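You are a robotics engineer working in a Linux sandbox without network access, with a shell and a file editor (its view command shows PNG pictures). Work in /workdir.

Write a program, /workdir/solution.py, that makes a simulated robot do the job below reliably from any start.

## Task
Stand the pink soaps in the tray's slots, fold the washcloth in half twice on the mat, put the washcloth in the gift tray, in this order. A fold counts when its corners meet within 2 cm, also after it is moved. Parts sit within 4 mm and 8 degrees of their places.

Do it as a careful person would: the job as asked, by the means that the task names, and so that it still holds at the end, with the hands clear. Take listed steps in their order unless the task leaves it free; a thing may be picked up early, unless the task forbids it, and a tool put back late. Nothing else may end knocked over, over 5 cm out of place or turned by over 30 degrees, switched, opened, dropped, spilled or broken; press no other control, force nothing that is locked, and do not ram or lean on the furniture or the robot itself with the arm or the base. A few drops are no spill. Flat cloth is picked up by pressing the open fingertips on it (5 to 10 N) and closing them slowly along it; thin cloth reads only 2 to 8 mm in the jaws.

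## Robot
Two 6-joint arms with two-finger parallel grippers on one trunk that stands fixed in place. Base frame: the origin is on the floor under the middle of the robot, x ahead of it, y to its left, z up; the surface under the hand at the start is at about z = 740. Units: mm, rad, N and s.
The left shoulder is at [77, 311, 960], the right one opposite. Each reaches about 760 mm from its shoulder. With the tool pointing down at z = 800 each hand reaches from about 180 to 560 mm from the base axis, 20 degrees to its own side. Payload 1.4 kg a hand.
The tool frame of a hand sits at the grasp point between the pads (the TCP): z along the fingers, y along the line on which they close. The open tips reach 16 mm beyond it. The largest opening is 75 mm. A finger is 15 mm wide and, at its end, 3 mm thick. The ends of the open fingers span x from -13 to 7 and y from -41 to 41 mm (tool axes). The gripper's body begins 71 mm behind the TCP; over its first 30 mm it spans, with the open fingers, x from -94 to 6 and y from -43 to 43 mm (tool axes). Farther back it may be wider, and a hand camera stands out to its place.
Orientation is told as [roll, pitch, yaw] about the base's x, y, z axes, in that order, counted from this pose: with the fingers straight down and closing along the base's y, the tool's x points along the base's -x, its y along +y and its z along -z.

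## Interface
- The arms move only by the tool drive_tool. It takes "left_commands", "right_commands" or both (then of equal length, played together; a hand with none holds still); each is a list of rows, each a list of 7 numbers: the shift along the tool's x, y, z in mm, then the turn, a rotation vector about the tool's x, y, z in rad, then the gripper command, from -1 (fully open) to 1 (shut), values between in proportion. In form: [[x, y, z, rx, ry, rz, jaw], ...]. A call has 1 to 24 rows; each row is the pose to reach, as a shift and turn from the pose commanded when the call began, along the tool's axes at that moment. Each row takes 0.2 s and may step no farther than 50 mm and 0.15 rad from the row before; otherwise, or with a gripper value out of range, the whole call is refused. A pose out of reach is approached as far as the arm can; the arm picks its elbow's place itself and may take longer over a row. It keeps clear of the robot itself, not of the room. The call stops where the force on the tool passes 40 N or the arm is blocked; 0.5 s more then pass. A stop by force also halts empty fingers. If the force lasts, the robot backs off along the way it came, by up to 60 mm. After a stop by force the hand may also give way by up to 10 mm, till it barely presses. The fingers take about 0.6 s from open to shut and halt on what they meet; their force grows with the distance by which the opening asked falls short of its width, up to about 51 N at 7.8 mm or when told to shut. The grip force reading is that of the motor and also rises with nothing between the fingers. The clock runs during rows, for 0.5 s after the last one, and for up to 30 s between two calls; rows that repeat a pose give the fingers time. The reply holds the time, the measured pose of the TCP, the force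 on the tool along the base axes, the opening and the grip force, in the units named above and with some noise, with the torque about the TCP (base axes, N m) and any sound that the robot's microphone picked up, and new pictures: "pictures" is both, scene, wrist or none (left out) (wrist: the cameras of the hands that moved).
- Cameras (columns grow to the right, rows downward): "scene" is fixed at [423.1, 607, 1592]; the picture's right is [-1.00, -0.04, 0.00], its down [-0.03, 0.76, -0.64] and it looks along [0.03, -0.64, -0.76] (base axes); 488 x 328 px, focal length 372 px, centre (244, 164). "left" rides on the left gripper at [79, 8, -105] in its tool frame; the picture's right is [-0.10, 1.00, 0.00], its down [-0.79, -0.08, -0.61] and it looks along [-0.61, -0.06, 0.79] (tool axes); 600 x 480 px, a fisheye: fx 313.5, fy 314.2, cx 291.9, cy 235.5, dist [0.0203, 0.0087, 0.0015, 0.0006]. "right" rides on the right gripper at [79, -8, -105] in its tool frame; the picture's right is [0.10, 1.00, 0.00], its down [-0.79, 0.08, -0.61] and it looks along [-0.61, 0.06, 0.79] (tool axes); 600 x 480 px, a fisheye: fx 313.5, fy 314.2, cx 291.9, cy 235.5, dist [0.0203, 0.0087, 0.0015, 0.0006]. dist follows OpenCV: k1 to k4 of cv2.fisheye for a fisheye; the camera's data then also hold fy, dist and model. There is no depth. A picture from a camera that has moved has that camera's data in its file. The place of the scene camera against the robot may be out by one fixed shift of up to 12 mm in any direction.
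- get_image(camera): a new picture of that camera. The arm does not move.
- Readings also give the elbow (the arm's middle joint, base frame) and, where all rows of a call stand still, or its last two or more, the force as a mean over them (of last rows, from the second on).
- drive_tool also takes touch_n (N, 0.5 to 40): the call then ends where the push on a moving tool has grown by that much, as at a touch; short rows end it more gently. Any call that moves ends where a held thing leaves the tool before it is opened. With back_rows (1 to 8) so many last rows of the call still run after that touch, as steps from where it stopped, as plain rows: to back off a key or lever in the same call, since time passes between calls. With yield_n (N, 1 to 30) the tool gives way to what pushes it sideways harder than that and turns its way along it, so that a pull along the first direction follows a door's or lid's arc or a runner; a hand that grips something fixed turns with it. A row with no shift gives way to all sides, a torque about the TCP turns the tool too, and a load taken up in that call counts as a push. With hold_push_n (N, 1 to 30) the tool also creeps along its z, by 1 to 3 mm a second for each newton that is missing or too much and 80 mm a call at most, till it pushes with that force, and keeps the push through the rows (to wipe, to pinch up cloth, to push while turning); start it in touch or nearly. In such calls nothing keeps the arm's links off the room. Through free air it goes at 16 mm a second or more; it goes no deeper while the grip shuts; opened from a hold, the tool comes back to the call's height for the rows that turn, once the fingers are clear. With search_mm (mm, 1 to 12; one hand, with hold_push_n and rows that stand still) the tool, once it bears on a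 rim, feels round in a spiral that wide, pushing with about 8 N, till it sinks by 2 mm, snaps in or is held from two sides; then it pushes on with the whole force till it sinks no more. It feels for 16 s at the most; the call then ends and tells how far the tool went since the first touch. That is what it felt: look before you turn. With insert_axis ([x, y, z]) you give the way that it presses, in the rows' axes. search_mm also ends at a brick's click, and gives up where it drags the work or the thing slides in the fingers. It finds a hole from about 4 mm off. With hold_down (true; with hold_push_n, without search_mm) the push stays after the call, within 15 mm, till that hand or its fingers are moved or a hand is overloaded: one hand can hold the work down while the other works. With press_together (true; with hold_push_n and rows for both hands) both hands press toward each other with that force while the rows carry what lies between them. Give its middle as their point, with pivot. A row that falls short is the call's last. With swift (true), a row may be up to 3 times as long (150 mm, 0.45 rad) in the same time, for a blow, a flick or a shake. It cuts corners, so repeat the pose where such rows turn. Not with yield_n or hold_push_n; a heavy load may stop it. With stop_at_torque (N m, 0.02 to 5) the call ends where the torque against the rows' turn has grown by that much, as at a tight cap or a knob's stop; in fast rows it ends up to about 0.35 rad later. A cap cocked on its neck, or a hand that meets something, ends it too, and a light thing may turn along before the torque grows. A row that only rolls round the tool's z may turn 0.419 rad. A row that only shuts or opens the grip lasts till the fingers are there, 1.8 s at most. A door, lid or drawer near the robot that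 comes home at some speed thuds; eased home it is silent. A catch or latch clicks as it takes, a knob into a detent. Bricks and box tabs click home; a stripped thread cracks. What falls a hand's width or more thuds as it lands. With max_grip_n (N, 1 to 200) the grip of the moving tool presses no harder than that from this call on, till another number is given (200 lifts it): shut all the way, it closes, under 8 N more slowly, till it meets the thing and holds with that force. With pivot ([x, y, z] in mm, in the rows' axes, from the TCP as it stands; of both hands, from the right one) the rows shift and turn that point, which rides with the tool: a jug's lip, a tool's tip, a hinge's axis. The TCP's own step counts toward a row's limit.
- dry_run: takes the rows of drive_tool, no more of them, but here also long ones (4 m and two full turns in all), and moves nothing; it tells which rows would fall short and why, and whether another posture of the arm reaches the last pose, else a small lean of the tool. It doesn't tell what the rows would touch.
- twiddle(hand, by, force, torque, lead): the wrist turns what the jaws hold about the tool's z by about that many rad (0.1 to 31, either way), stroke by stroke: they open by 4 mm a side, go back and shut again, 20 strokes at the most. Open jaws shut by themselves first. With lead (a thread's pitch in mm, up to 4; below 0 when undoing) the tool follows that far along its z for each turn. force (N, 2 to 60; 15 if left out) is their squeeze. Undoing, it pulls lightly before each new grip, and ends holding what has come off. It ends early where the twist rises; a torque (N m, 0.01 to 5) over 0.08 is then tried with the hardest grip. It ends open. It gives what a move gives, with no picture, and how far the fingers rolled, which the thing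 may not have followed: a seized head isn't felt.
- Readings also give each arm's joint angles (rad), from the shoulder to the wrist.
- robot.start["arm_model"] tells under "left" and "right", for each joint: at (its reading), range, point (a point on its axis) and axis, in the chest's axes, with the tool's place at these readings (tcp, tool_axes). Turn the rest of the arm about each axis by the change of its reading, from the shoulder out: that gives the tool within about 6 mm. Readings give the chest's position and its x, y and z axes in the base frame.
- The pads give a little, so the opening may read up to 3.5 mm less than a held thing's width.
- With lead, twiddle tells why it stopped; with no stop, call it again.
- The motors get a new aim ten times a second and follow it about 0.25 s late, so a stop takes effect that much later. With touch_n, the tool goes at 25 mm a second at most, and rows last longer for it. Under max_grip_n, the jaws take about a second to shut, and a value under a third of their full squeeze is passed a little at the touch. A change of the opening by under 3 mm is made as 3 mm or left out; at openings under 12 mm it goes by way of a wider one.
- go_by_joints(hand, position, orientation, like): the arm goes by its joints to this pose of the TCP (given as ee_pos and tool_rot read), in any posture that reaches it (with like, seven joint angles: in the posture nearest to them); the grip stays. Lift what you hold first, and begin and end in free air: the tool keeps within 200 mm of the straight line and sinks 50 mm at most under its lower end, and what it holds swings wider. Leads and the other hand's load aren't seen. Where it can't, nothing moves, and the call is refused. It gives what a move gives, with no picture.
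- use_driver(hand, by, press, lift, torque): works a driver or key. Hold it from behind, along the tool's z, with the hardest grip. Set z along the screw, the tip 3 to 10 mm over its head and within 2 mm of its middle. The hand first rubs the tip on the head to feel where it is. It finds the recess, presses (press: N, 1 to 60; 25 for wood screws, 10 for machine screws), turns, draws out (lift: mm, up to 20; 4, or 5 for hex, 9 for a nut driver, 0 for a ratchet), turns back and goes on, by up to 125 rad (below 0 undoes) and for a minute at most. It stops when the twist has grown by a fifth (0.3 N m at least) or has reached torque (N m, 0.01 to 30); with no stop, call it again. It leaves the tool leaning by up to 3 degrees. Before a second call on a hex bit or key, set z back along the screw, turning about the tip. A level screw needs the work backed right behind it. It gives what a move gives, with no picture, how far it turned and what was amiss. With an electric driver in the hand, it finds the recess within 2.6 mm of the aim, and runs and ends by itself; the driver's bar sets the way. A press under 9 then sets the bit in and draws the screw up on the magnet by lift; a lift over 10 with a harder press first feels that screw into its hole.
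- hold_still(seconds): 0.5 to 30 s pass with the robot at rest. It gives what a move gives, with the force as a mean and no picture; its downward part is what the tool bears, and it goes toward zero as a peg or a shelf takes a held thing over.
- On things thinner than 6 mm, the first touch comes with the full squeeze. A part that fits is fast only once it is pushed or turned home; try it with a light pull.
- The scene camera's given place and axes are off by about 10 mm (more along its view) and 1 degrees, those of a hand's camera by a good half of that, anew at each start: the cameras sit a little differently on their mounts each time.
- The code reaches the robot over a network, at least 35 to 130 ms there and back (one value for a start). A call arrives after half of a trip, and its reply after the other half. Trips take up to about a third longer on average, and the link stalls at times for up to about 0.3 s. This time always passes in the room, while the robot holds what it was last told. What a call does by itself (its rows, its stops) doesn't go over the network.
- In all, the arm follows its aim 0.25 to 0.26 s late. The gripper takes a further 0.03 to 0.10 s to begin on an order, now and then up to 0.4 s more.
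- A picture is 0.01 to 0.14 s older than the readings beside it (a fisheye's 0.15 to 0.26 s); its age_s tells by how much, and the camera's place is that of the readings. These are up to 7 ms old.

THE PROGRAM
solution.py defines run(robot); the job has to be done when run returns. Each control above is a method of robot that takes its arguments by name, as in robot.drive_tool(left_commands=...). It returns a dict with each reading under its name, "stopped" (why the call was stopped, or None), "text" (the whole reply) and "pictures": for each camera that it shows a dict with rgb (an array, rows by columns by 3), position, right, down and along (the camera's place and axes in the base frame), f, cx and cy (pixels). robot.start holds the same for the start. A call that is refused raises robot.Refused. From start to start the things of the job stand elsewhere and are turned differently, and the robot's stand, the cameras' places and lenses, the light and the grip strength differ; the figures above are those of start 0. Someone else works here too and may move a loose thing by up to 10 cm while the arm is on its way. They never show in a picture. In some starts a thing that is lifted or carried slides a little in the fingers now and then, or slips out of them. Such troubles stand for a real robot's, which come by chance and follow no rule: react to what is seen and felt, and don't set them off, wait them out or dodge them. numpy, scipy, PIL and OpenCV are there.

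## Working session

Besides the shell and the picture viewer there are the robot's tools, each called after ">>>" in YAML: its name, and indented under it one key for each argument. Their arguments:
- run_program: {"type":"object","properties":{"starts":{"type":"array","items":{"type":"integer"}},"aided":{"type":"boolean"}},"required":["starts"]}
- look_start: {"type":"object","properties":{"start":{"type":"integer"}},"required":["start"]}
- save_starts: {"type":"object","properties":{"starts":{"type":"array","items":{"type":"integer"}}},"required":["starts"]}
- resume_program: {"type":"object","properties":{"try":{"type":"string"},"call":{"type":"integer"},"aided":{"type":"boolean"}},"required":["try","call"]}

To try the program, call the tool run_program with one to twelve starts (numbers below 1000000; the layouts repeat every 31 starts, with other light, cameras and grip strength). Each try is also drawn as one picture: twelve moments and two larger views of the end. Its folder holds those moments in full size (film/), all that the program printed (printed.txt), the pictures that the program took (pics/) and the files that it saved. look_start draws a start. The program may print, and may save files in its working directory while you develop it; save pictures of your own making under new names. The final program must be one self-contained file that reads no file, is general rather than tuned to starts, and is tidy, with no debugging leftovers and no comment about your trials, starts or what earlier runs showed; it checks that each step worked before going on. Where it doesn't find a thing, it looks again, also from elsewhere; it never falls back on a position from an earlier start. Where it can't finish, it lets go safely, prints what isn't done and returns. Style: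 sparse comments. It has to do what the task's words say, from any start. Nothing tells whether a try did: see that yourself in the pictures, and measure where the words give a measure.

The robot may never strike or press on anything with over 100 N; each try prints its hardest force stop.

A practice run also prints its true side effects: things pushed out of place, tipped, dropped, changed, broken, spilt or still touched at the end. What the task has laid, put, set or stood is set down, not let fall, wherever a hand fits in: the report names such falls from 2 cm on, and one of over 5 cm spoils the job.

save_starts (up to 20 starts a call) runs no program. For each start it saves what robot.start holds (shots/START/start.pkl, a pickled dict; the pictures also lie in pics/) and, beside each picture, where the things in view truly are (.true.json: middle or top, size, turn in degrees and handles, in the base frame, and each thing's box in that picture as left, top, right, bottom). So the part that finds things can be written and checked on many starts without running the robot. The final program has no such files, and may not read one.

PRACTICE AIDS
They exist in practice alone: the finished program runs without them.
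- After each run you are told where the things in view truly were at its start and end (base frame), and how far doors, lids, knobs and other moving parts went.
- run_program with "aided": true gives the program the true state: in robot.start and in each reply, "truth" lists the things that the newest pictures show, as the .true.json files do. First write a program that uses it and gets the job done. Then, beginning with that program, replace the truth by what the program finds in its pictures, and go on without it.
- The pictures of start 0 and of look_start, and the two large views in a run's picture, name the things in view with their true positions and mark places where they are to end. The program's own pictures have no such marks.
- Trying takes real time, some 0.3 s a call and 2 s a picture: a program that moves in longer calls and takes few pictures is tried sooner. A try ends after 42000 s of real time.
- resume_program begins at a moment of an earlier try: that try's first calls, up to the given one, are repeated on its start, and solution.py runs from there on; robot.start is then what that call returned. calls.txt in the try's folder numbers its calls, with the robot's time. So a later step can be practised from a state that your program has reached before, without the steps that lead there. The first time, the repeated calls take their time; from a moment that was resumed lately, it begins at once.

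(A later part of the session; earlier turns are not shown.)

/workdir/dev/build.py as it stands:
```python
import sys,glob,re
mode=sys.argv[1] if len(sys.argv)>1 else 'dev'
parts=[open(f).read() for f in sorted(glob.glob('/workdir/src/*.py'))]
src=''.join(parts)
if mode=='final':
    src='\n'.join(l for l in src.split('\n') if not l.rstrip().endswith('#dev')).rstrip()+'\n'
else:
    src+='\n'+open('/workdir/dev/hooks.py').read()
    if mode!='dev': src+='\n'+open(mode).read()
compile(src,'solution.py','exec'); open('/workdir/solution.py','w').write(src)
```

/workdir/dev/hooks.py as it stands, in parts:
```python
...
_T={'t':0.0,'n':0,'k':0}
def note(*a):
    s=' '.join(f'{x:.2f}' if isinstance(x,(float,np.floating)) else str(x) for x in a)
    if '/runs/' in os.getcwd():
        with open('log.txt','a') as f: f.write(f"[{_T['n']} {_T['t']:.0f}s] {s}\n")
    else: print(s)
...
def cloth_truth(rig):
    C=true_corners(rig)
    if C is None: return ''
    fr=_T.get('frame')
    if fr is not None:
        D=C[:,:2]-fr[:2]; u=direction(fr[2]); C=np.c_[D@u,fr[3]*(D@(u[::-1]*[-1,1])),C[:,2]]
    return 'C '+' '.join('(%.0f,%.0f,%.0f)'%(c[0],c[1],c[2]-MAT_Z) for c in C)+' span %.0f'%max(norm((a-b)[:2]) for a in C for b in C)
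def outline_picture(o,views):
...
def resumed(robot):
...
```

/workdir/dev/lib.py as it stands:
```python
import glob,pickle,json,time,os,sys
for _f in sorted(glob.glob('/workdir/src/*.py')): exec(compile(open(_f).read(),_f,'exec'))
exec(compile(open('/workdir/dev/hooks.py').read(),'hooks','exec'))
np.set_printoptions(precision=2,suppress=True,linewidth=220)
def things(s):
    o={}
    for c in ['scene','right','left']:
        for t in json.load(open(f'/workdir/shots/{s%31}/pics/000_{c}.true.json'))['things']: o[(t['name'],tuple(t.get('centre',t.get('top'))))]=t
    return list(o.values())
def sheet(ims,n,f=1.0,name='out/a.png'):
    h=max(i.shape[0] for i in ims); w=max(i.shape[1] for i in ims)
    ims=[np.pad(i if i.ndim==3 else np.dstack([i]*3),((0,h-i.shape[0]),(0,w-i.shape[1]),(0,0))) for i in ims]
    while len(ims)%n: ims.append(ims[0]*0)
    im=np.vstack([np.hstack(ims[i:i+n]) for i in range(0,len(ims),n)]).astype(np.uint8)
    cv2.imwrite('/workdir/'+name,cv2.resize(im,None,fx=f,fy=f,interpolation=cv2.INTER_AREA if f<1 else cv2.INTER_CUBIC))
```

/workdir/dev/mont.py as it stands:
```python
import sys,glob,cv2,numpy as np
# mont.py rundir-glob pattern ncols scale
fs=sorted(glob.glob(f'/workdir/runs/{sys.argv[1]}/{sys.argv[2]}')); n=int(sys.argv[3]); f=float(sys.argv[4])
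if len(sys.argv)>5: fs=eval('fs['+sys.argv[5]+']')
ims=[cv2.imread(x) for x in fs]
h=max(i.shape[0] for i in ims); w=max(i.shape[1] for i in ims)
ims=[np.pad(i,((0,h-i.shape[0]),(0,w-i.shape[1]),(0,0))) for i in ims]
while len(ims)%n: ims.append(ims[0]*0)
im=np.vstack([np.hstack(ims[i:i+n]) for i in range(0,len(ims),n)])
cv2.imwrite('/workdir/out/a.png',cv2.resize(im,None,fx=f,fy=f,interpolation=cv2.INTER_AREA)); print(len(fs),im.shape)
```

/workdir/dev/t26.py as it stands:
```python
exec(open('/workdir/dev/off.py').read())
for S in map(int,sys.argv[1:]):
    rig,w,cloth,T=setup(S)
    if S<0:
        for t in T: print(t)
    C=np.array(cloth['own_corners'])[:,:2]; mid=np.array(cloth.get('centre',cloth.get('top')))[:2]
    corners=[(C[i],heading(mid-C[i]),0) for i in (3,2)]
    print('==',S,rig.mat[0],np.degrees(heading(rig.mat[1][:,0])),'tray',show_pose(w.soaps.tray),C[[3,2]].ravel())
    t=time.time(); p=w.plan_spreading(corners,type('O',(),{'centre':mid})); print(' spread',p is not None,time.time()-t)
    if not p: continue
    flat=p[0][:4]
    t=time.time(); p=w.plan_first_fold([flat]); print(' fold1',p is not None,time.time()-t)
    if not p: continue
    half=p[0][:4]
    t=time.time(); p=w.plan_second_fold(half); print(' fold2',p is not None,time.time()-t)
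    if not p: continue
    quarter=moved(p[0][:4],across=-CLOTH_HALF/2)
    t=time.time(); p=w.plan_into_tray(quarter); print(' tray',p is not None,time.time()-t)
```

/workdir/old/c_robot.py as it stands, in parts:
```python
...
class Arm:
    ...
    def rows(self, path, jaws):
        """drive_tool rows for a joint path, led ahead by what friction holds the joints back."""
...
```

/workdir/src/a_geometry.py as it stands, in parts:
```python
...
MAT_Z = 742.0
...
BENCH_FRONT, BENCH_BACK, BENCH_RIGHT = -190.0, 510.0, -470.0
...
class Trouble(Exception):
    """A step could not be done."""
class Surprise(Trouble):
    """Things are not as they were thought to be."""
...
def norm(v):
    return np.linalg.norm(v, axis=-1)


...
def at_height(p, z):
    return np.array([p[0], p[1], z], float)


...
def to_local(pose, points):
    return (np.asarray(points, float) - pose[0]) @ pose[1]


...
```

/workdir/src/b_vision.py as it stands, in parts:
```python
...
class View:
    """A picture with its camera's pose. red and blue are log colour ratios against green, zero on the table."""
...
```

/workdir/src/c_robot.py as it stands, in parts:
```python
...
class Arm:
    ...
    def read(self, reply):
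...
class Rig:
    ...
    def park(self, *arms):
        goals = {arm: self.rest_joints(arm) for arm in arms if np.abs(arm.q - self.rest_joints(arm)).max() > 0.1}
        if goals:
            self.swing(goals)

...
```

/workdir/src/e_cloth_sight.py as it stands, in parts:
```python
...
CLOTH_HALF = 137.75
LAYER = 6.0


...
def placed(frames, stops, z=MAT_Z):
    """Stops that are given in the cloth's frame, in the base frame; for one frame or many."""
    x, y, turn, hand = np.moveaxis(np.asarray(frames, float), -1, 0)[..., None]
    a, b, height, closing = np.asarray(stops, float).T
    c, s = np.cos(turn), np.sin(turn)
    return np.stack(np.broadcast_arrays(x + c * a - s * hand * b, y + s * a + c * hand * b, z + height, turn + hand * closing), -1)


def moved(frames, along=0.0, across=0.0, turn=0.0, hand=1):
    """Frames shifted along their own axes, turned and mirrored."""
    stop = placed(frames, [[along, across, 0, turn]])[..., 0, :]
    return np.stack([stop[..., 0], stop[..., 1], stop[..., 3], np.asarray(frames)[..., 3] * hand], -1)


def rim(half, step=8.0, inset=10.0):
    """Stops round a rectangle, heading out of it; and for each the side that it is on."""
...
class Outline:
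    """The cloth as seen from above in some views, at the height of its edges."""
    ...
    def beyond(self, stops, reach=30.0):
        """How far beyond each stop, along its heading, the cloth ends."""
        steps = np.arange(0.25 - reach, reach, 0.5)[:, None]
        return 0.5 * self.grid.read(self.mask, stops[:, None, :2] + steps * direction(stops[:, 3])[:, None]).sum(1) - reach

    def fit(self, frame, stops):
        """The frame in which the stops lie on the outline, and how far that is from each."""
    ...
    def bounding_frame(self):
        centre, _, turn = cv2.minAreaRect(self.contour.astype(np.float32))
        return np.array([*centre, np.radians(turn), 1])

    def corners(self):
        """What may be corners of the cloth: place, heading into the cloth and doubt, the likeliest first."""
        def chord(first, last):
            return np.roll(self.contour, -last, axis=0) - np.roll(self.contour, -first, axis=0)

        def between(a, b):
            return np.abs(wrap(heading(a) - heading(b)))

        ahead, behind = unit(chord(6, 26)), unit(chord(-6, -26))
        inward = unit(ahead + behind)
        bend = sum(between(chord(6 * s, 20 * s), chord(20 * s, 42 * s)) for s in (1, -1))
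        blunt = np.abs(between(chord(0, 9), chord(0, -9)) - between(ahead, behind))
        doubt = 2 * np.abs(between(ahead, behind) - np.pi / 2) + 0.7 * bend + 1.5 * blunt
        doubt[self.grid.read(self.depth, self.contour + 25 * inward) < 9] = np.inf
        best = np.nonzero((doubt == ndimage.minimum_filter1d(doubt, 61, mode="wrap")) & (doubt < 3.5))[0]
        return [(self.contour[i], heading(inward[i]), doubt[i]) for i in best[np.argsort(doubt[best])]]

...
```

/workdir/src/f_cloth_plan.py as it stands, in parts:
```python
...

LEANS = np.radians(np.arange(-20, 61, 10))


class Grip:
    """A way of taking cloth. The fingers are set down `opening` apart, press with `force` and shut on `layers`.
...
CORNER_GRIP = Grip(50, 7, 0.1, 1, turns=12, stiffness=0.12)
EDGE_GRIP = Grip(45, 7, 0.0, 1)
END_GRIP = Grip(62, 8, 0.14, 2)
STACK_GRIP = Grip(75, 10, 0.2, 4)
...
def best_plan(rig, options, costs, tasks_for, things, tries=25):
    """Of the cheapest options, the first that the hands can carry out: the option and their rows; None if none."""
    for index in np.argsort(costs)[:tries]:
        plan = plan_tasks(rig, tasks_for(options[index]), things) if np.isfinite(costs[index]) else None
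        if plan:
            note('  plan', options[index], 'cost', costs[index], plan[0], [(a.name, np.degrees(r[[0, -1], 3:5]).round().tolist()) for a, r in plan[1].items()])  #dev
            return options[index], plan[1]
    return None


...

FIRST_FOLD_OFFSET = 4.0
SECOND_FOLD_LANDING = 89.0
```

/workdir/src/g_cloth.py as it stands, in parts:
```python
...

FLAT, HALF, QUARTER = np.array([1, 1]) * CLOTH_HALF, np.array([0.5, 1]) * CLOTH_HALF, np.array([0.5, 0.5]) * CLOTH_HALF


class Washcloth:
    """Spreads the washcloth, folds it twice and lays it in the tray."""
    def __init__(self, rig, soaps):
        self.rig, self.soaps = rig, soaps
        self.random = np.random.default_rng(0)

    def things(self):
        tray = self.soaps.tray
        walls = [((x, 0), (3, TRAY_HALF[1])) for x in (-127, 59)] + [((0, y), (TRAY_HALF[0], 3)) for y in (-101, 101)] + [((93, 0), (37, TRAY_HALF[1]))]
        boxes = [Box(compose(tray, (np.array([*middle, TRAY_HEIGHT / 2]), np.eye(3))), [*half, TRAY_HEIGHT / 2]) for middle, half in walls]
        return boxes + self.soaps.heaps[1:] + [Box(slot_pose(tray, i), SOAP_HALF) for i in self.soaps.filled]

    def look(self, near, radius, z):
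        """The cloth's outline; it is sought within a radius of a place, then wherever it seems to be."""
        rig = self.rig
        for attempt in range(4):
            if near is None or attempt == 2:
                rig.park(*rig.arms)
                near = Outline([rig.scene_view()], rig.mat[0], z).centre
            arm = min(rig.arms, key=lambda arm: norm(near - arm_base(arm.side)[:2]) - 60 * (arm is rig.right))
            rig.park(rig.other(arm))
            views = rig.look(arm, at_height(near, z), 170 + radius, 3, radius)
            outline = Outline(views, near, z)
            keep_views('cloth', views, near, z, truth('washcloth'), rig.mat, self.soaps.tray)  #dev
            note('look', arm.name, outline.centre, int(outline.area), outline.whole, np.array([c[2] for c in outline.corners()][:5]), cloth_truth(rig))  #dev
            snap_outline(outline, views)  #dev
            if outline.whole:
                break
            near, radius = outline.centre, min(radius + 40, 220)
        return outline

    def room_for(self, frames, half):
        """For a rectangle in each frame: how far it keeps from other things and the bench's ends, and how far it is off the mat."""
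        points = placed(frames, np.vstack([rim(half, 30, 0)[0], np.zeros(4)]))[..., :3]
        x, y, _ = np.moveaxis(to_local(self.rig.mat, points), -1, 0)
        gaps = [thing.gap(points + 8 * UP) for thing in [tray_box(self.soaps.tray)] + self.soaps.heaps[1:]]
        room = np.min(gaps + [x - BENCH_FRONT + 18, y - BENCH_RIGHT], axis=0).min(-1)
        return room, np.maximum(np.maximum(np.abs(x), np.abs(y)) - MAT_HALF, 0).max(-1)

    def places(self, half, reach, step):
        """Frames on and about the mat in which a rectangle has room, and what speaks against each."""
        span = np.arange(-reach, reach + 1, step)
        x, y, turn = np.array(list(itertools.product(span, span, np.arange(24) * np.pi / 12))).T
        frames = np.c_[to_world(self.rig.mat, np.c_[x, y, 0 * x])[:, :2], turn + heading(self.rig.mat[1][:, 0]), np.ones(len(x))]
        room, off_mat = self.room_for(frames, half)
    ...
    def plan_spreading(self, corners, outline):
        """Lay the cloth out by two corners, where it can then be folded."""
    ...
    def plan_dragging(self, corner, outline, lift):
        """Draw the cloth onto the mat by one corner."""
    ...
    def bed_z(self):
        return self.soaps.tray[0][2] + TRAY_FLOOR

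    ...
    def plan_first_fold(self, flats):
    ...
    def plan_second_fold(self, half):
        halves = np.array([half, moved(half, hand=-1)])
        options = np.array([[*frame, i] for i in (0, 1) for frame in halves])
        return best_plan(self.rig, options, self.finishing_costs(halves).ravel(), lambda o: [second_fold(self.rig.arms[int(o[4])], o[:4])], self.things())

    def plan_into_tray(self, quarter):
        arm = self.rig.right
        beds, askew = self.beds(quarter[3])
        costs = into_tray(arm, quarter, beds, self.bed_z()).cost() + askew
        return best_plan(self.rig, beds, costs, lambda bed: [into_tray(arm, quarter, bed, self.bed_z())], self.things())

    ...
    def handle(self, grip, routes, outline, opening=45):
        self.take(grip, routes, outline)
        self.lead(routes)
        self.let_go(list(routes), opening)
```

View /workdir/out/a.png

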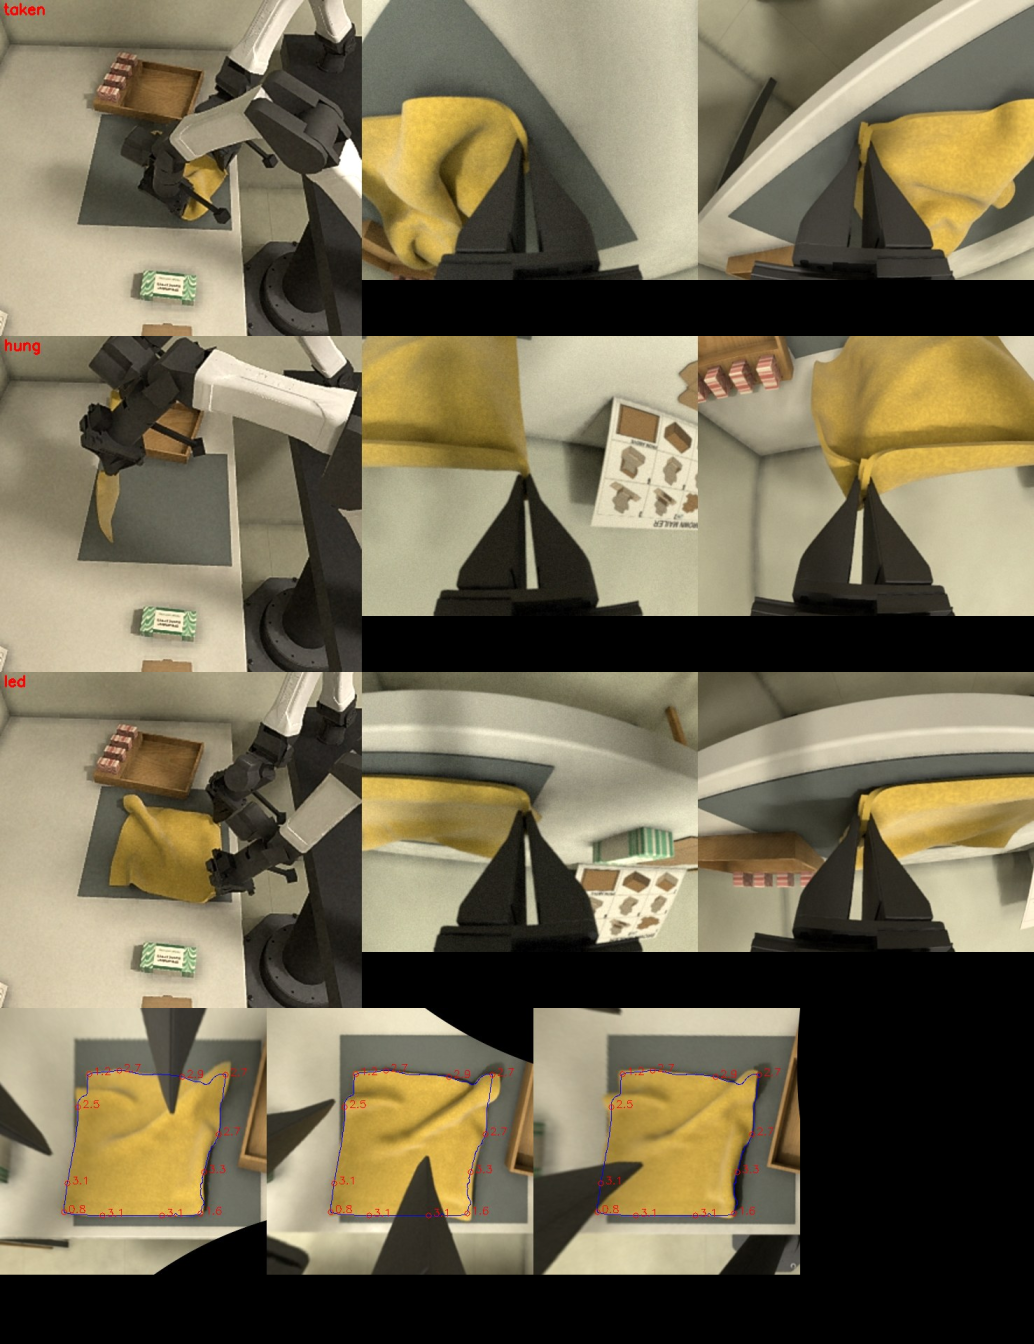

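```bash
cd /workdir && python3 - <<'E'
s=open('src/e_cloth_sight.py').read()
s=s.replace('''        doubt[self.grid.read(self.depth, self.contour + 25 * inward) < 9] = np.inf
''','''        doubt += np.minimum(norm(self.contour[:, None] - self.extremes()).min(1) / 30, 1)
        doubt[self.grid.read(self.depth, self.contour + 25 * inward) < 8] = np.inf
''').replace("(doubt < 3.5)","(doubt < 4.0)")
s=s.replace('''    def corners(self):''','''    def extremes(self):
        """The four points of the outline that span the most."""
        hull = cv2.convexHull(self.contour[::3].astype(np.float32))[:, 0]
        spans = hull - hull[:, None]
        areas = spans[:, :, None, 0] * spans[:, None, :, 1] - spans[:, :, None, 1] * spans[:, None, :, 0]
        i, j = np.unravel_index(np.ptp(areas, axis=2).argmax(), areas.shape[:2])
        return hull[[i, j, areas[i, j].argmax(), areas[i, j].argmin()]]

    def flat_frames(self):
        """If the cloth lies open, the frames in which it is smooth from one edge to beyond the y axis."""
        stops, side = rim(FLAT)
        smooth, frames = stops[:, 0] < 40, []
        for turn in np.arange(4) * np.pi / 2:
            frame, miss = self.fit(moved(self.bounding_frame(), turn=turn), stops[smooth])
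            rest = self.beyond(placed(frame, stops[~smooth]))
            note('  flat?', frame, np.percentile(np.abs(miss), [50, 90, 100]), [np.median(miss[side[smooth] == k]).round(1) for k in (1, 2, 3)], np.percentile(rest, [10, 50, 90]))  #dev
            if np.percentile(np.abs(miss), 90) < 3.5 and np.percentile(np.abs(rest), 80) < 18:
                frames += [moved(frame, turn=flip, hand=hand) for flip in (0, np.pi) for hand in (1, -1)]
        return frames

    def folded_frame(self, guess, half, creases):
        """The frame of a folded cloth that lies about as guessed, laid along its creases; and how far each side is off."""
        stops, side = rim(half, 5, 22)
        frame = np.r_[self.centre, guess[2:]]
        for _ in range(2):
            frame = self.fit(frame, stops[np.isin(side, creases)])[0]
            miss = self.beyond(placed(frame, stops))
            off = np.array([np.median(miss[side == k]) for k in range(4)])
        note('  folded?', frame, off, [np.percentile(miss[side == k], [5, 95]).round().tolist() for k in range(4)])  #dev
        return frame, off

    def corners(self):''')
s=s.replace('''LAYER = 6.0
''','''FLAT, HALF, QUARTER = CLOTH_HALF * np.array([[1, 1], [0.5, 1], [0.5, 0.5]])
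LAYER = 6.0
''')
open('src/e_cloth_sight.py','w').write(s)

s=open('src/f_cloth_plan.py').read()
s=s.replace('''    """Of the cheapest options, the first that the hands can carry out: the option and their rows; None if none."""''','''    """Of the cheapest options, the first that the hands can carry out: its cost, itself and their rows; None if none."""''')
s=s.replace("return options[index], plan[1]","return costs[index], options[index], plan[1]")
s=s.replace('''

FIRST_FOLD_OFFSET = 4.0
SECOND_FOLD_LANDING = 89.0
''','\n').replace('''LEANS = np.radians(np.arange(-20, 61, 10))
''','''LEANS = np.radians(np.arange(-20, 61, 10))
FIRST_FOLD_OFFSET = 4.0
SECOND_FOLD_LANDING = 89.0
''')
open('src/f_cloth_plan.py','w').write(s)

s=open('src/g_cloth.py').read()
s=s.replace('''FLAT, HALF, QUARTER = np.array([1, 1]) * CLOTH_HALF, np.array([0.5, 1]) * CLOTH_HALF, np.array([0.5, 0.5]) * CLOTH_HALF


''','')
s=s.replace('''        self.random = np.random.default_rng(0)

''','''        self.random = np.random.default_rng(0)
        self.folds, self.frame, self.stowed = 0, None, False
        self.last_held, self.spreads = np.full((1, 2), np.inf), 0

    def run(self):
        for _ in range(24):
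            try:
                if self.advance():
                    return
            except Surprise as surprise:
                note('SURPRISE', surprise)  #dev
        raise Trouble("the washcloth could not be folded neatly")

    def advance(self):
        """Look at the cloth and do the next thing that it needs; True if it needs nothing more."""
        _T['frame'] = self.frame  #dev
        near = None if self.frame is None else self.frame[:2]
        outline = self.look(near, (190, 150, 105)[self.folds], (self.bed_z() if self.stowed else MAT_Z) + 3 + self.folds * LAYER / 2)
        if self.folds == 2:
            frame, off = outline.folded_frame(self.frame, QUARTER, [0, 1])
            if self.stowed:
                return True
            if np.abs(off).max() < 25:
                self.stow(frame, outline)
                return False
        if self.folds == 1:
            frame, off = outline.folded_frame(self.frame, HALF, [0])
            if np.abs(off).max() < 25:
                self.fold_again(moved(frame, across=(off[1] - off[3]) / 2), outline)
                return False
        self.folds, self.stowed = 0, False
        flats = outline.flat_frames()
        plan = self.plan_first_fold(flats) if flats else None
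        if plan:
            _T['frame'] = plan[1][4:]; note('FOLD 1', cloth_truth(self.rig))  #dev
            self.handle(EDGE_GRIP, plan[2], outline)
            self.folds, self.frame = 1, plan[1][:4]
        else:
            self.spread(outline)
        return False

    def spread(self, outline):
        """Lay the cloth out by two corners; where no two promise well, draw it out by one."""
        corners = [(place, inward, doubt + (norm(self.last_held - place).min() < 70)) for place, inward, doubt in outline.corners()
                   if to_local(self.rig.mat, at_height(place, MAT_Z))[0] > BENCH_FRONT + 4]
        pairs = sorted(((a[2] + b[2], [a, b]) for a, b in itertools.combinations(corners, 2) if 110 < norm(a[0] - b[0]) < 295), key=lambda pair: pair[0])
        plans = []
        for doubt, pair in pairs[:5]:
            if doubt < 5 and not any(cost < doubt for cost, _ in plans):
                plan = self.plan_spreading(pair, outline)
                plans += [(doubt + 0.3 * plan[0], plan)] if plan else []
        if plans:
            plan = min(plans, key=lambda plan: plan[0])[1]
        else:
            plan = next(filter(None, (self.plan_dragging(corner, outline, 200) for corner in sorted(corners, key=lambda corner: corner[2]))), None)
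        if plan is None:
            raise Surprise("the washcloth has no corner that a hand can take")
        note('SPREAD' if plans else 'DRAG', [r[0, :2] for r in plan[2].values()])  #dev
        self.handle(CORNER_GRIP, plan[2], outline)
        self.frame, self.last_held = plan[1][:4], np.array([rows[-1, :2] for rows in plan[2].values()])

    def fold_again(self, half, outline):
        plan = self.plan_second_fold(half)
        if plan is None:
            self.folds = 0
            raise Surprise("the folded washcloth is out of reach")
        _T['frame'] = plan[1][:4]; note('FOLD 2', cloth_truth(self.rig))  #dev
        self.handle(END_GRIP, plan[2], outline, 40)
        self.folds, self.frame = 2, moved(plan[1][:4], across=-CLOTH_HALF / 2)

    def stow(self, quarter, outline):
        plan = self.plan_into_tray(quarter)
        if plan is None:
            self.folds = 0
            raise Surprise("the folded washcloth can't be brought to the tray")
        _T['frame'] = quarter; note('STOW', cloth_truth(self.rig))  #dev
        self.handle(STACK_GRIP, plan[2], outline, 50)
        self.stowed, self.frame = True, plan[1]

''')
open('src/g_cloth.py','w').write(s)
s=open('dev/t26.py').read()
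s=s.replace("p[0][:4]","p[1][:4]")
open('dev/t26.py','w').write(s)
E
cat > dev/t27.py <<'E'
# offline: outline + corners + flat test on saved cloth views
exec(open('/workdir/dev/lib.py').read())
def load(f):
    src,near,z,tr,mat,tray=pickle.load(open(f,'rb')); views=[View(*s) for s in src]
    return Outline(views,near,z),views,tr,mat,tray
if __name__=='__main__':
    ims=[]
    for f in sorted(sum([glob.glob('/workdir/runs/'+a) for a in sys.argv[1:]],[])):
        o,views,tr,mat,tray=load(f); print(f[14:],o.area,[(c[0].round().tolist(),round(c[2],1)) for c in o.corners()[:5]])
        if o.area>55000: o.flat_frames()
        ims.append(outline_picture(o,views[:1]))
    sheet(ims,4)
E
python3 dev/t27.py '03[45]*/k*cloth.pkl'
cat > exp/e22.py <<'E'
def run(robot):
    rig,w=resumed(robot)
    w.frame=np.array([465.05,19.16,np.pi,-1]); w.last_held=np.array([[350,130.],[350,-94]])
    for _ in range(6):
        if w.advance(): break
    rig.park(*rig.arms)
E
python3 dev/build.py exp/e22.py; tail -2 runs/035_start0/calls.txt
```

```text
034_start0/k003_cloth.pkl 29476.5625 [([440.0, 109.0], np.float64(0.7)), ([309.0, -40.0], np.float64(1.3)), ([519.0, -124.0], np.float64(1.3)), ([360.0, 76.0], np.float64(3.0)), ([516.0, -23.0], np.float64(3.1))]
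034_start0/k007_cloth.pkl 29951.5625 [([403.0, 108.0], np.float64(1.1)), ([445.0, -59.0], np.float64(2.2)), ([590.0, -81.0], np.float64(2.4)), ([596.0, 122.0], np.float64(2.6)), ([405.0, 23.0], np.float64(2.9))]
035_start0/k001_cloth.pkl 30059.375 [([440.0, 111.0], np.float64(0.8)), ([308.0, -39.0], np.float64(0.9)), ([523.0, -121.0], np.float64(2.2)), ([353.0, 78.0], np.float64(2.7)), ([514.0, -23.0], np.float64(3.3))]
035_start0/k006_cloth.pkl 62470.3125 [([340.0, 143.0], np.float64(0.8)), ([586.0, 98.0], np.float64(1.2)), ([337.0, -100.0], np.float64(1.6)), ([585.0, -145.0], np.float64(2.8)), ([527.0, 119.0], np.float64(3.5))]
  flat? [463.02  16.66   1.37   1.  ] [ 6.49 23.65 30.  ] [np.float32(-13.1), np.float32(-0.7), np.float32(-8.4)] [-30.   -30.     4.99]
  flat? [448.16  -3.11   3.1    1.  ] [ 7.2  28.08 30.  ] [np.float32(-7.5), np.float32(-0.3), np.float32(-12.1)] [-30.   -22.05   2.17]
  flat? [450.82 -12.17   4.54   1.  ] [ 3.77 17.51 30.  ] [np.float32(-6.7), np.float32(-0.1), np.float32(-9.4)] [-30.   -29.53  -4.35]
  flat? [470.01   2.17   6.28   1.  ] [ 2.73 30.   30.  ] [np.float32(-8.4), np.float32(0.0), np.float32(-25.0)] [-30.   -22.51   0.53]
186 323.5 s get_image
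187 323.7 s get_image
```

>>> resume_program:
  try: "035_start0"
  call: 187
  aided: true

```text
start 0: the program ran to its end; ended at 605 s after 144 calls; force stops 0; side effects: none; picture: runs/036_start0/film.png
truly, at the start (base frame, mm): gift tray middle [533.0, -296.0, 756.0], turned -12.0 degrees; guest soap middle [344.0, 283.0, 767.0], turned -115.0 degrees; guest soap middle [536.0, 206.0, 767.0], turned -7.0 degrees; guest soap middle [369.0, 190.0, 767.0], turned -35.0 degrees; guest soap middle [522.0, 152.0, 767.0], turned 161.0 degrees; washcloth middle [441.0, -27.0, 760.0], its own corners [[454.0, -25.0, 745.0], [529.0, -109.0, 745.0], [321.0, -20.0, 745.0], [446.0, 112.0, 746.0]], 40% lying open; mat top [488.0, -40.0, 742.0], turned -90.0 degrees; gift tray top [500.0, -289.0, 746.0], turned -12.0 degrees; brown mailer right front ear middle [369.0, 433.0, 741.0], turned to -0.0 degrees (shut 90.0, open 0.0); brown mailer front wall middle [368.0, 540.0, 741.0], turned to 0.0 degrees (shut 90.0, open 0.0); brown mailer right outer wall middle [447.0, 424.0, 741.0], turned to -0.0 degrees (shut 90.0, open 0.0); brown mailer right wall top middle [447.0, 393.0, 741.0], turned to -0.0 degrees (shut 90.0, open 0.0); brown mailer middle [447.0, 540.0, 741.0], turned -90.0 degrees; brown mailer right inner wall middle [447.0, 363.0, 741.0], turned to -0.0 degrees (shut 90.0, open 0.0); brown mailer left front ear middle [369.0, 647.0, 741.0], turned to -0.0 degrees (shut 90.0, open 0.0); banded soap bar middle [448.0, 270.0, 755.0], turned -4.0 degrees
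truly, at the end (base frame, mm): gift tray middle [531.0, -296.0, 756.0], turned -12.0 degrees; guest soap middle [638.0, -243.0, 774.0], turned 167.0 degrees; guest soap middle [617.0, -340.0, 773.0], turned 167.0 degrees; guest soap middle [606.0, -389.0, 772.0], turned 167.0 degrees; guest soap middle [628.0, -292.0, 773.0], turned -13.0 degrees; washcloth middle [467.0, 38.0, 759.0], its own corners [[382.0, 103.0, 746.0], [604.0, 140.0, 757.0], [364.0, 95.0, 752.0], [452.0, -119.0, 745.0]], 43% lying open; mat top [488.0, -40.0, 742.0], turned -90.0 degrees; gift tray top [498.0, -288.0, 746.0], turned -12.0 degrees; brown mailer right front ear middle [369.0, 433.0, 741.0], turned to -0.0 degrees (shut 90.0, open 0.0); brown mailer front wall middle [368.0, 540.0, 741.0], turned to 0.0 degrees (shut 90.0, open 0.0); brown mailer right wall top middle [447.0, 393.0, 741.0], turned to -0.0 degrees (shut 90.0, open 0.0); brown mailer right inner wall middle [447.0, 363.0, 741.0], turned to -0.0 degrees (shut 90.0, open 0.0); brown mailer right outer wall middle [447.0, 424.0, 741.0], turned to -0.0 degrees (shut 90.0, open 0.0); banded soap bar middle [448.0, 270.0, 755.0], turned -4.0 degrees; brown mailer middle [447.0, 540.0, 741.0], turned -90.0 degrees; brown mailer right back ear middle [525.0, 433.0, 741.0], turned to 0.0 degrees (shut 90.0, open 0.0)
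truly, parts that move: brown mailer right front ear turns from 90 (shut) to 0 (open) degrees: -0 at the start, -0 to -0 on the way, -0 at the end; brown mailer front wall turns from 90 (shut) to 0 (open) degrees: 0 at the start, 0 to 0 on the way, 0 at the end; brown mailer right outer wall turns from 90 (shut) to 0 (open) degrees: -0 at the start, -0 to -0 on the way, -0 at the end; brown mailer right wall top turns from 90 (shut) to 0 (open) degrees: -0 at the start, -0 to -0 on the way, -0 at the end; brown mailer right inner wall turns from 90 (shut) to 0 (open) degrees: -0 at the start, -0 to -0 on the way, -0 at the end; brown mailer left front ear turns from 90 (shut) to 0 (open) degrees: -0 at the start, -0 to -0 on the way, -0 at the end; brown mailer right back ear turns from 90 (shut) to 0 (open) degrees: 0 at the start, 0 to 0 on the way, 0 at the end; brown mailer right lid wing turns from 90 (shut) to 0 (open) degrees: 0 at the start, 0 to 0 on the way, 0 at the end
```

```bash
cd /workdir && cut -c1-230 runs/036_start0/log.txt | grep -v settle | sed 's/np.float32//g; s/array//g'; python3 dev/mont.py '036_start0' 'd*.jpg' 1 0.8
```

```text
[11 336s] look right [459.72   0.66] 61881 True [0.85 0.98 1.15 2.54 3.55] C (-122,82,3) (-116,-170,25) (126,-103,3) (128,119,12) span 378
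[11 336s]   flat? [463.64  16.54   1.34   1.  ] [ 5.49 25.2  30.  ] [(-14.3), (-0.8), (-8.4)] [-30.   -30.     7.98]
[11 336s]   flat? [448.6   -7.6    3.11   1.  ] [ 7.77 26.06 30.  ] [(-10.6), (-0.9), (-11.3)] [-30.   -22.8    5.86]
[11 336s]   flat? [451.05 -14.72   4.52   1.  ] [ 1.89 20.68 30.  ] [(-5.6), (0.1), (-8.9)] [-30.   -30.    -5.99]
[11 336s]   flat? [471.31   1.28   6.28   1.  ] [ 3.1  29.84 30.  ] [(-8.0), (0.4), (-22.9)] [-30.   -23.98   1.21]
[11 336s]   plan [465.05  19.16   3.14  -1.    -1.  ] cost 2.50 2.11 [('left', [[-45.0, 30.0], [15.0, 40.0]]), ('right', [[34.0, 40.0], [75.0, 50.0]])]
[11 336s]   plan [465.05  19.16  -0.     1.     1.  ] cost 1.32 0.55 [('left', [[-45.0, 30.0], [-45.0, 30.0]]), ('right', [[61.0, 30.0], [45.0, 30.0]])]
[11 336s] SPREAD [([565.79,  81.29]), ([357.44, 120.41])]
[17 347s] pressed (([-4.35, -0.02, -2.58]), ([1.1, 0.2, 7.8])) (([-1.57, -3.56, -4.1 ]), ([0.8, 0.8, 9.3]))
[19 349s] shut (6.9, ([ 4.12,  7.3 , -0.17])) (2.7, ([-2.42, -2.16, -1.03])) C (-113,69,3) (-114,-171,26) (126,-103,3) (116,95,22) span 352
[23 361s] led (2.1, ([ 0.37, -2.37,  5.79])) (2.5, ([ 2.28, -0.58,  5.92])) C (106,112,17) (-123,115,3) (-86,-159,3) (116,-124,34) span 338
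[34 384s] look right [462.72   6.47] 67079 True [0.84 1.02 1.03 1.25 3.69] C (124,129,10) (-122,115,3) (-86,-159,3) (140,-130,7) span 359
[34 384s]   flat? [452.91  10.11   1.45   1.  ] [ 2.02 27.76 30.  ] [(-26.4), (-0.3), (-1.0)] [-14.86 -10.24  -0.58]
[34 384s]   flat? [447.52   4.     3.08   1.  ] [ 1.41  7.56 20.2 ] [(-4.8), (-0.0), (-1.3)] [-30.   -24.35  -0.49]
[34 384s]   flat? [448.68   2.96   4.65   1.  ] [ 1.9  29.38 30.  ] [(-1.2), (0.1), (-28.0)] [-27.43  -8.83  -0.22]
[34 384s]   flat? [475.88   5.7    6.23   1.  ] [3.47 7.88 9.71] [(-4.1), (0.1), (-6.2)] [-30.   -27.48   4.79]
[34 384s]   plan [465.05  19.16  -0.     1.    -1.  ] cost 1.26 0.48 [('left', [[-40.0, 30.0], [-45.0, 30.0]]), ('right', [[36.0, 20.0], [45.0, 30.0]])]
[34 384s] SPREAD [([573.67, 123.24]), ([ 554.87, -123.57])]
[41 396s] pressed (([-3.25,  0.88, -4.45]), ([0.1, 0.6, 8.6])) (([-2.03, -1.06, -2.78]), ([ 1.8, -0.1,  7.6]))
[43 397s] shut (2.3, ([-1.14,  3.25, -0.98])) (5.5, ([ 2.17, -3.85, -0.32])) C (124,129,7) (-123,109,10) (-83,-155,2) (136,-134,8) span 355
[47 407s] led (2.3, ([-1.49,  2.86,  2.06])) (5.0, ([-3.58, -0.67,  0.43])) C (122,138,1) (-137,109,23) (-103,-122,9) (117,-137,9) span 354
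[58 430s] look right [462.12  20.24] 67195 True [0.6  1.01 1.17 1.74 3.63] C (-123,138,3) (149,110,4) (115,-129,3) (-118,-138,8) span 364
[58 430s]   flat? [472.02  24.23   1.61   1.  ] [ 1.17 30.   30.  ] [(-0.5), (-0.1), (-29.7)] [-22.32  -7.89   1.98]
[58 430s]   flat? [458.43  18.14   3.1    1.  ] [ 7.92 22.84 30.  ] [(-8.7), (-6.1), (-2.6)] [-25.44 -13.21  -0.4 ]
[58 430s]   flat? [470.62  14.5    4.66   1.  ] [ 1.95 30.   30.  ] [(-28.7), (-0.1), (-0.2)] [-20.79 -10.26  -0.66]
[58 430s]   flat? [474.15  20.23   6.29   1.  ] [2.18 5.57 8.84] [(-3.0), (-0.3), (-3.6)] [-30.   -13.77  -4.61]
[58 430s]   plan [465.05  19.16  -0.     1.     1.  ] cost 1.17 0.86 [('left', [[-114.0, 10.0], [-15.0, 30.0]]), ('right', [[143.0, -10.0], [45.0, 20.0]])]
[58 430s] SPREAD [([361.46, 138.54]), ([365.83, -97.24])]
[64 441s] pressed (([-7.7 ,  3.13, -4.  ]), ([1.1, 0.6, 6.1])) (([-4.19, -1.39, -2.87]), ([-0.4,  0.3,  6.3]))
[66 443s] shut (2.5, ([-9.65,  2.46, -1.6 ])) (2.3, ([-9.84, -7.69, -1.33])) C (-112,125,10) (141,116,3) (115,-129,3) (-109,-125,10) span 348
[70 453s] led (2.3, ([-1.3 , -1.66,  4.05])) (2.1, ([-0.72, -0.47,  2.85])) C (105,111,22) (-89,138,2) (-74,-129,8) (110,-116,21) span 322
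[81 476s] look right [491.68  25.05] 53734 True [0.38 0.76 0.89 1.09 3.08] C (142,119,3) (-89,138,2) (-74,-129,8) (126,-125,9) span 339
[81 476s]   flat? [530.37  26.97   0.03   1.  ] [ 3.31 10.87 21.06] [(-5.4), (-0.4), (-0.1)] [-30.  -30.  -23.2]
[81 476s]   flat? [501.41  26.38   1.6    1.  ] [30. 30. 30.] [(-30.0), (-0.2), (-30.0)] [-30.   -20.47  -0.05]
[81 476s]   flat? [455.72  24.61   3.13   1.  ] [ 4.09 14.07 30.  ] [(-1.4), (-0.9), (-7.2)] [-30.  -30.   -7.9]
[81 476s]   flat? [503.4   15.09   4.6    1.  ] [18.03 30.   30.  ] [(-30.0), (-0.2), (-19.1)] [-30.   -30.    -2.05]
[81 476s]   plan [465.05  19.16  -0.     1.     1.  ] cost 1.00 0.22 [('left', [[-128.0, 0.0], [-45.0, 20.0]]), ('right', [[138.0, -10.0], [45.0, 20.0]])]
[81 476s] SPREAD [([399.14, 138.63]), ([412.21, -93.94])]
[88 488s] pressed (([-5.75,  0.81, -3.75]), ([-1. ,  1.3,  4.7])) (([-4.28,  0.23, -2.72]), ([0.8, 0. , 6.2]))
[90 490s] shut (3.8, ([-7.95,  2.91, -1.66])) (2.1, ([-8.5 , -5.38, -1.3 ])) C (142,119,3) (-71,128,13) (-62,-118,3) (125,-125,9) span 319
[92 495s]   ! ['stopped in row 16 (right hand): the held thing left the tool; the commanded pose is now the measured one']
[95 501s] led (3.6, ([-1.37,  1.59,  2.77])) (0.0, ([-0.13, -1.34,  2.99])) C (-106,157,20) (106,119,25) (-58,60,13) (21,-19,9) span 216
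[105 515s] look right [453.83 119.14] 34107 True [1.16 1.21 1.59 2.09 2.39] C (-109,158,10) (128,123,2) (-57,60,13) (21,-19,9) span 240
[105 515s]   flat? [452.59 151.75   1.26   1.  ] [30. 30. 30.] [(-30.0), (-3.8), (-30.0)] [-30. -30. -30.]
[105 515s]   flat? [402.25 134.45   2.37   1.  ] [25.82 30.   30.  ] [(-30.0), (-7.5), (-19.0)] [-30. -30. -30.]
[105 515s]   flat? [427.7   81.58   4.19   1.  ] [30. 30. 30.] [(-30.0), (-0.5), (-30.0)] [-30. -30. -30.]
[105 515s]   flat? [493.63  81.13   5.99   1.  ] [25.55 30.   30.  ] [(-22.4), (-9.5), (-30.0)] [-30. -30. -30.]
[105 515s]   plan [465.05  19.16   3.14  -1.    -1.  ] cost 1.84 0.92 [('left', [[91.0, -10.0], [15.0, 40.0]]), ('right', [[33.0, 20.0], [-15.0, 40.0]])]
[105 515s]   plan [465.05  19.16  -0.     1.     1.  ] cost 1.49 0.59 [('left', [[-73.0, 40.0], [-45.0, 30.0]]), ('right', [[33.0, 20.0], [45.0, 30.0]])]
[105 515s]   plan [465.05  19.16   3.14  -1.    -1.  ] cost 1.67 1.26 [('left', [[-15.0, 10.0], [15.0, 40.0]]), ('right', [[33.0, 20.0], [-15.0, 40.0]])]
[105 515s]   plan [465.05  19.16   3.14  -1.    -1.  ] cost 2.18 1.83 [('left', [[91.0, -20.0], [15.0, 40.0]]), ('right', [[-55.0, -10.0], [15.0, 40.0]])]
[105 515s] SPREAD [([568.88, 135.32]), ([472.62,  25.97])]
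[112 537s] pressed (([-3.73,  1.93, -4.24]), ([-1.6, -0.5,  7. ])) (([-1.74, -1.75, -3.27]), ([-2.1, -2.1,  7.9]))
[114 539s] shut (2.5, ([ 5.5 ,  4.71, -2.23])) (2.7, ([ 1.98, -7.25, -1.33])) C (-105,159,12) (112,115,17) (-49,56,14) (13,-2,18) span 221
[118 549s] led (2.5, ([-0.34, -0.72,  5.24])) (2.3, ([-0.68, -0.23,  4.45])) C (-100,-4,22) (120,106,29) (-94,3,43) (114,-115,31) span 247
[129 572s] look right [483.27   9.47] 30903 True [1.53 2.38 2.99 3.04 3.38] C (-101,-3,20) (114,141,23) (-100,-0,29) (121,-126,14) span 267
[129 572s]   flat? [526.69  26.53   0.01   1.  ] [27.32 30.   30.  ] [(-30.0), (-29.4), (-11.7)] [-30. -30. -30.]
[129 572s]   flat? [490.    46.38   1.29   1.  ] [30. 30. 30.] [(-30.0), (-7.7), (-30.0)] [-30.   -30.   -26.84]
[129 572s]   flat? [430.29  20.99   3.19   1.  ] [25.5 30.  30. ] [(-15.1), (-19.7), (-30.0)] [-30. -30. -30.]
[129 572s]   flat? [520.39 -23.7    5.3    1.  ] [30. 30. 30.] [(-30.0), (-3.3), (-30.0)] [-30. -30. -30.]
[129 572s]   plan [505.05  19.01   3.14  -1.     1.  ] cost 2.56 2.96 [('left', [[58.0, -10.0], [-15.0, 40.0]]), ('right', [[-1.0, 20.0], [-15.0, 50.0]])]
[129 572s]   plan [465.05  19.16   3.14  -1.     1.  ] cost 2.33 1.32 [('left', [[58.0, 10.0], [15.0, 40.0]]), ('right', [[51.0, 30.0], [-15.0, 40.0]])]
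[129 572s] SPREAD [([394.15,  23.97]), ([474.98, -68.48])]
[135 586s] pressed (([-1.23,  1.2 , -2.26]), ([-0.1,  0.4,  7.4])) (([-4.8 , -1.39, -3.39]), ([-1.8, -1.2,  8.3]))
[137 588s] shut (8.4, ([-3.96,  3.16,  1.29])) (2.7, ([-4.67, -6.8 , -1.12])) C (-93,-5,15) (108,146,19) (-84,-9,25) (116,-128,18) span 274
[141 598s] led (4.2, ([  4.48, -36.11,  19.24])) (2.5, ([ 7.06, 47.86, 20.89])) C (-85,85,20) (136,120,14) (-100,78,28) (-26,-137,9) span 304
6 (2286, 1143, 3)
```

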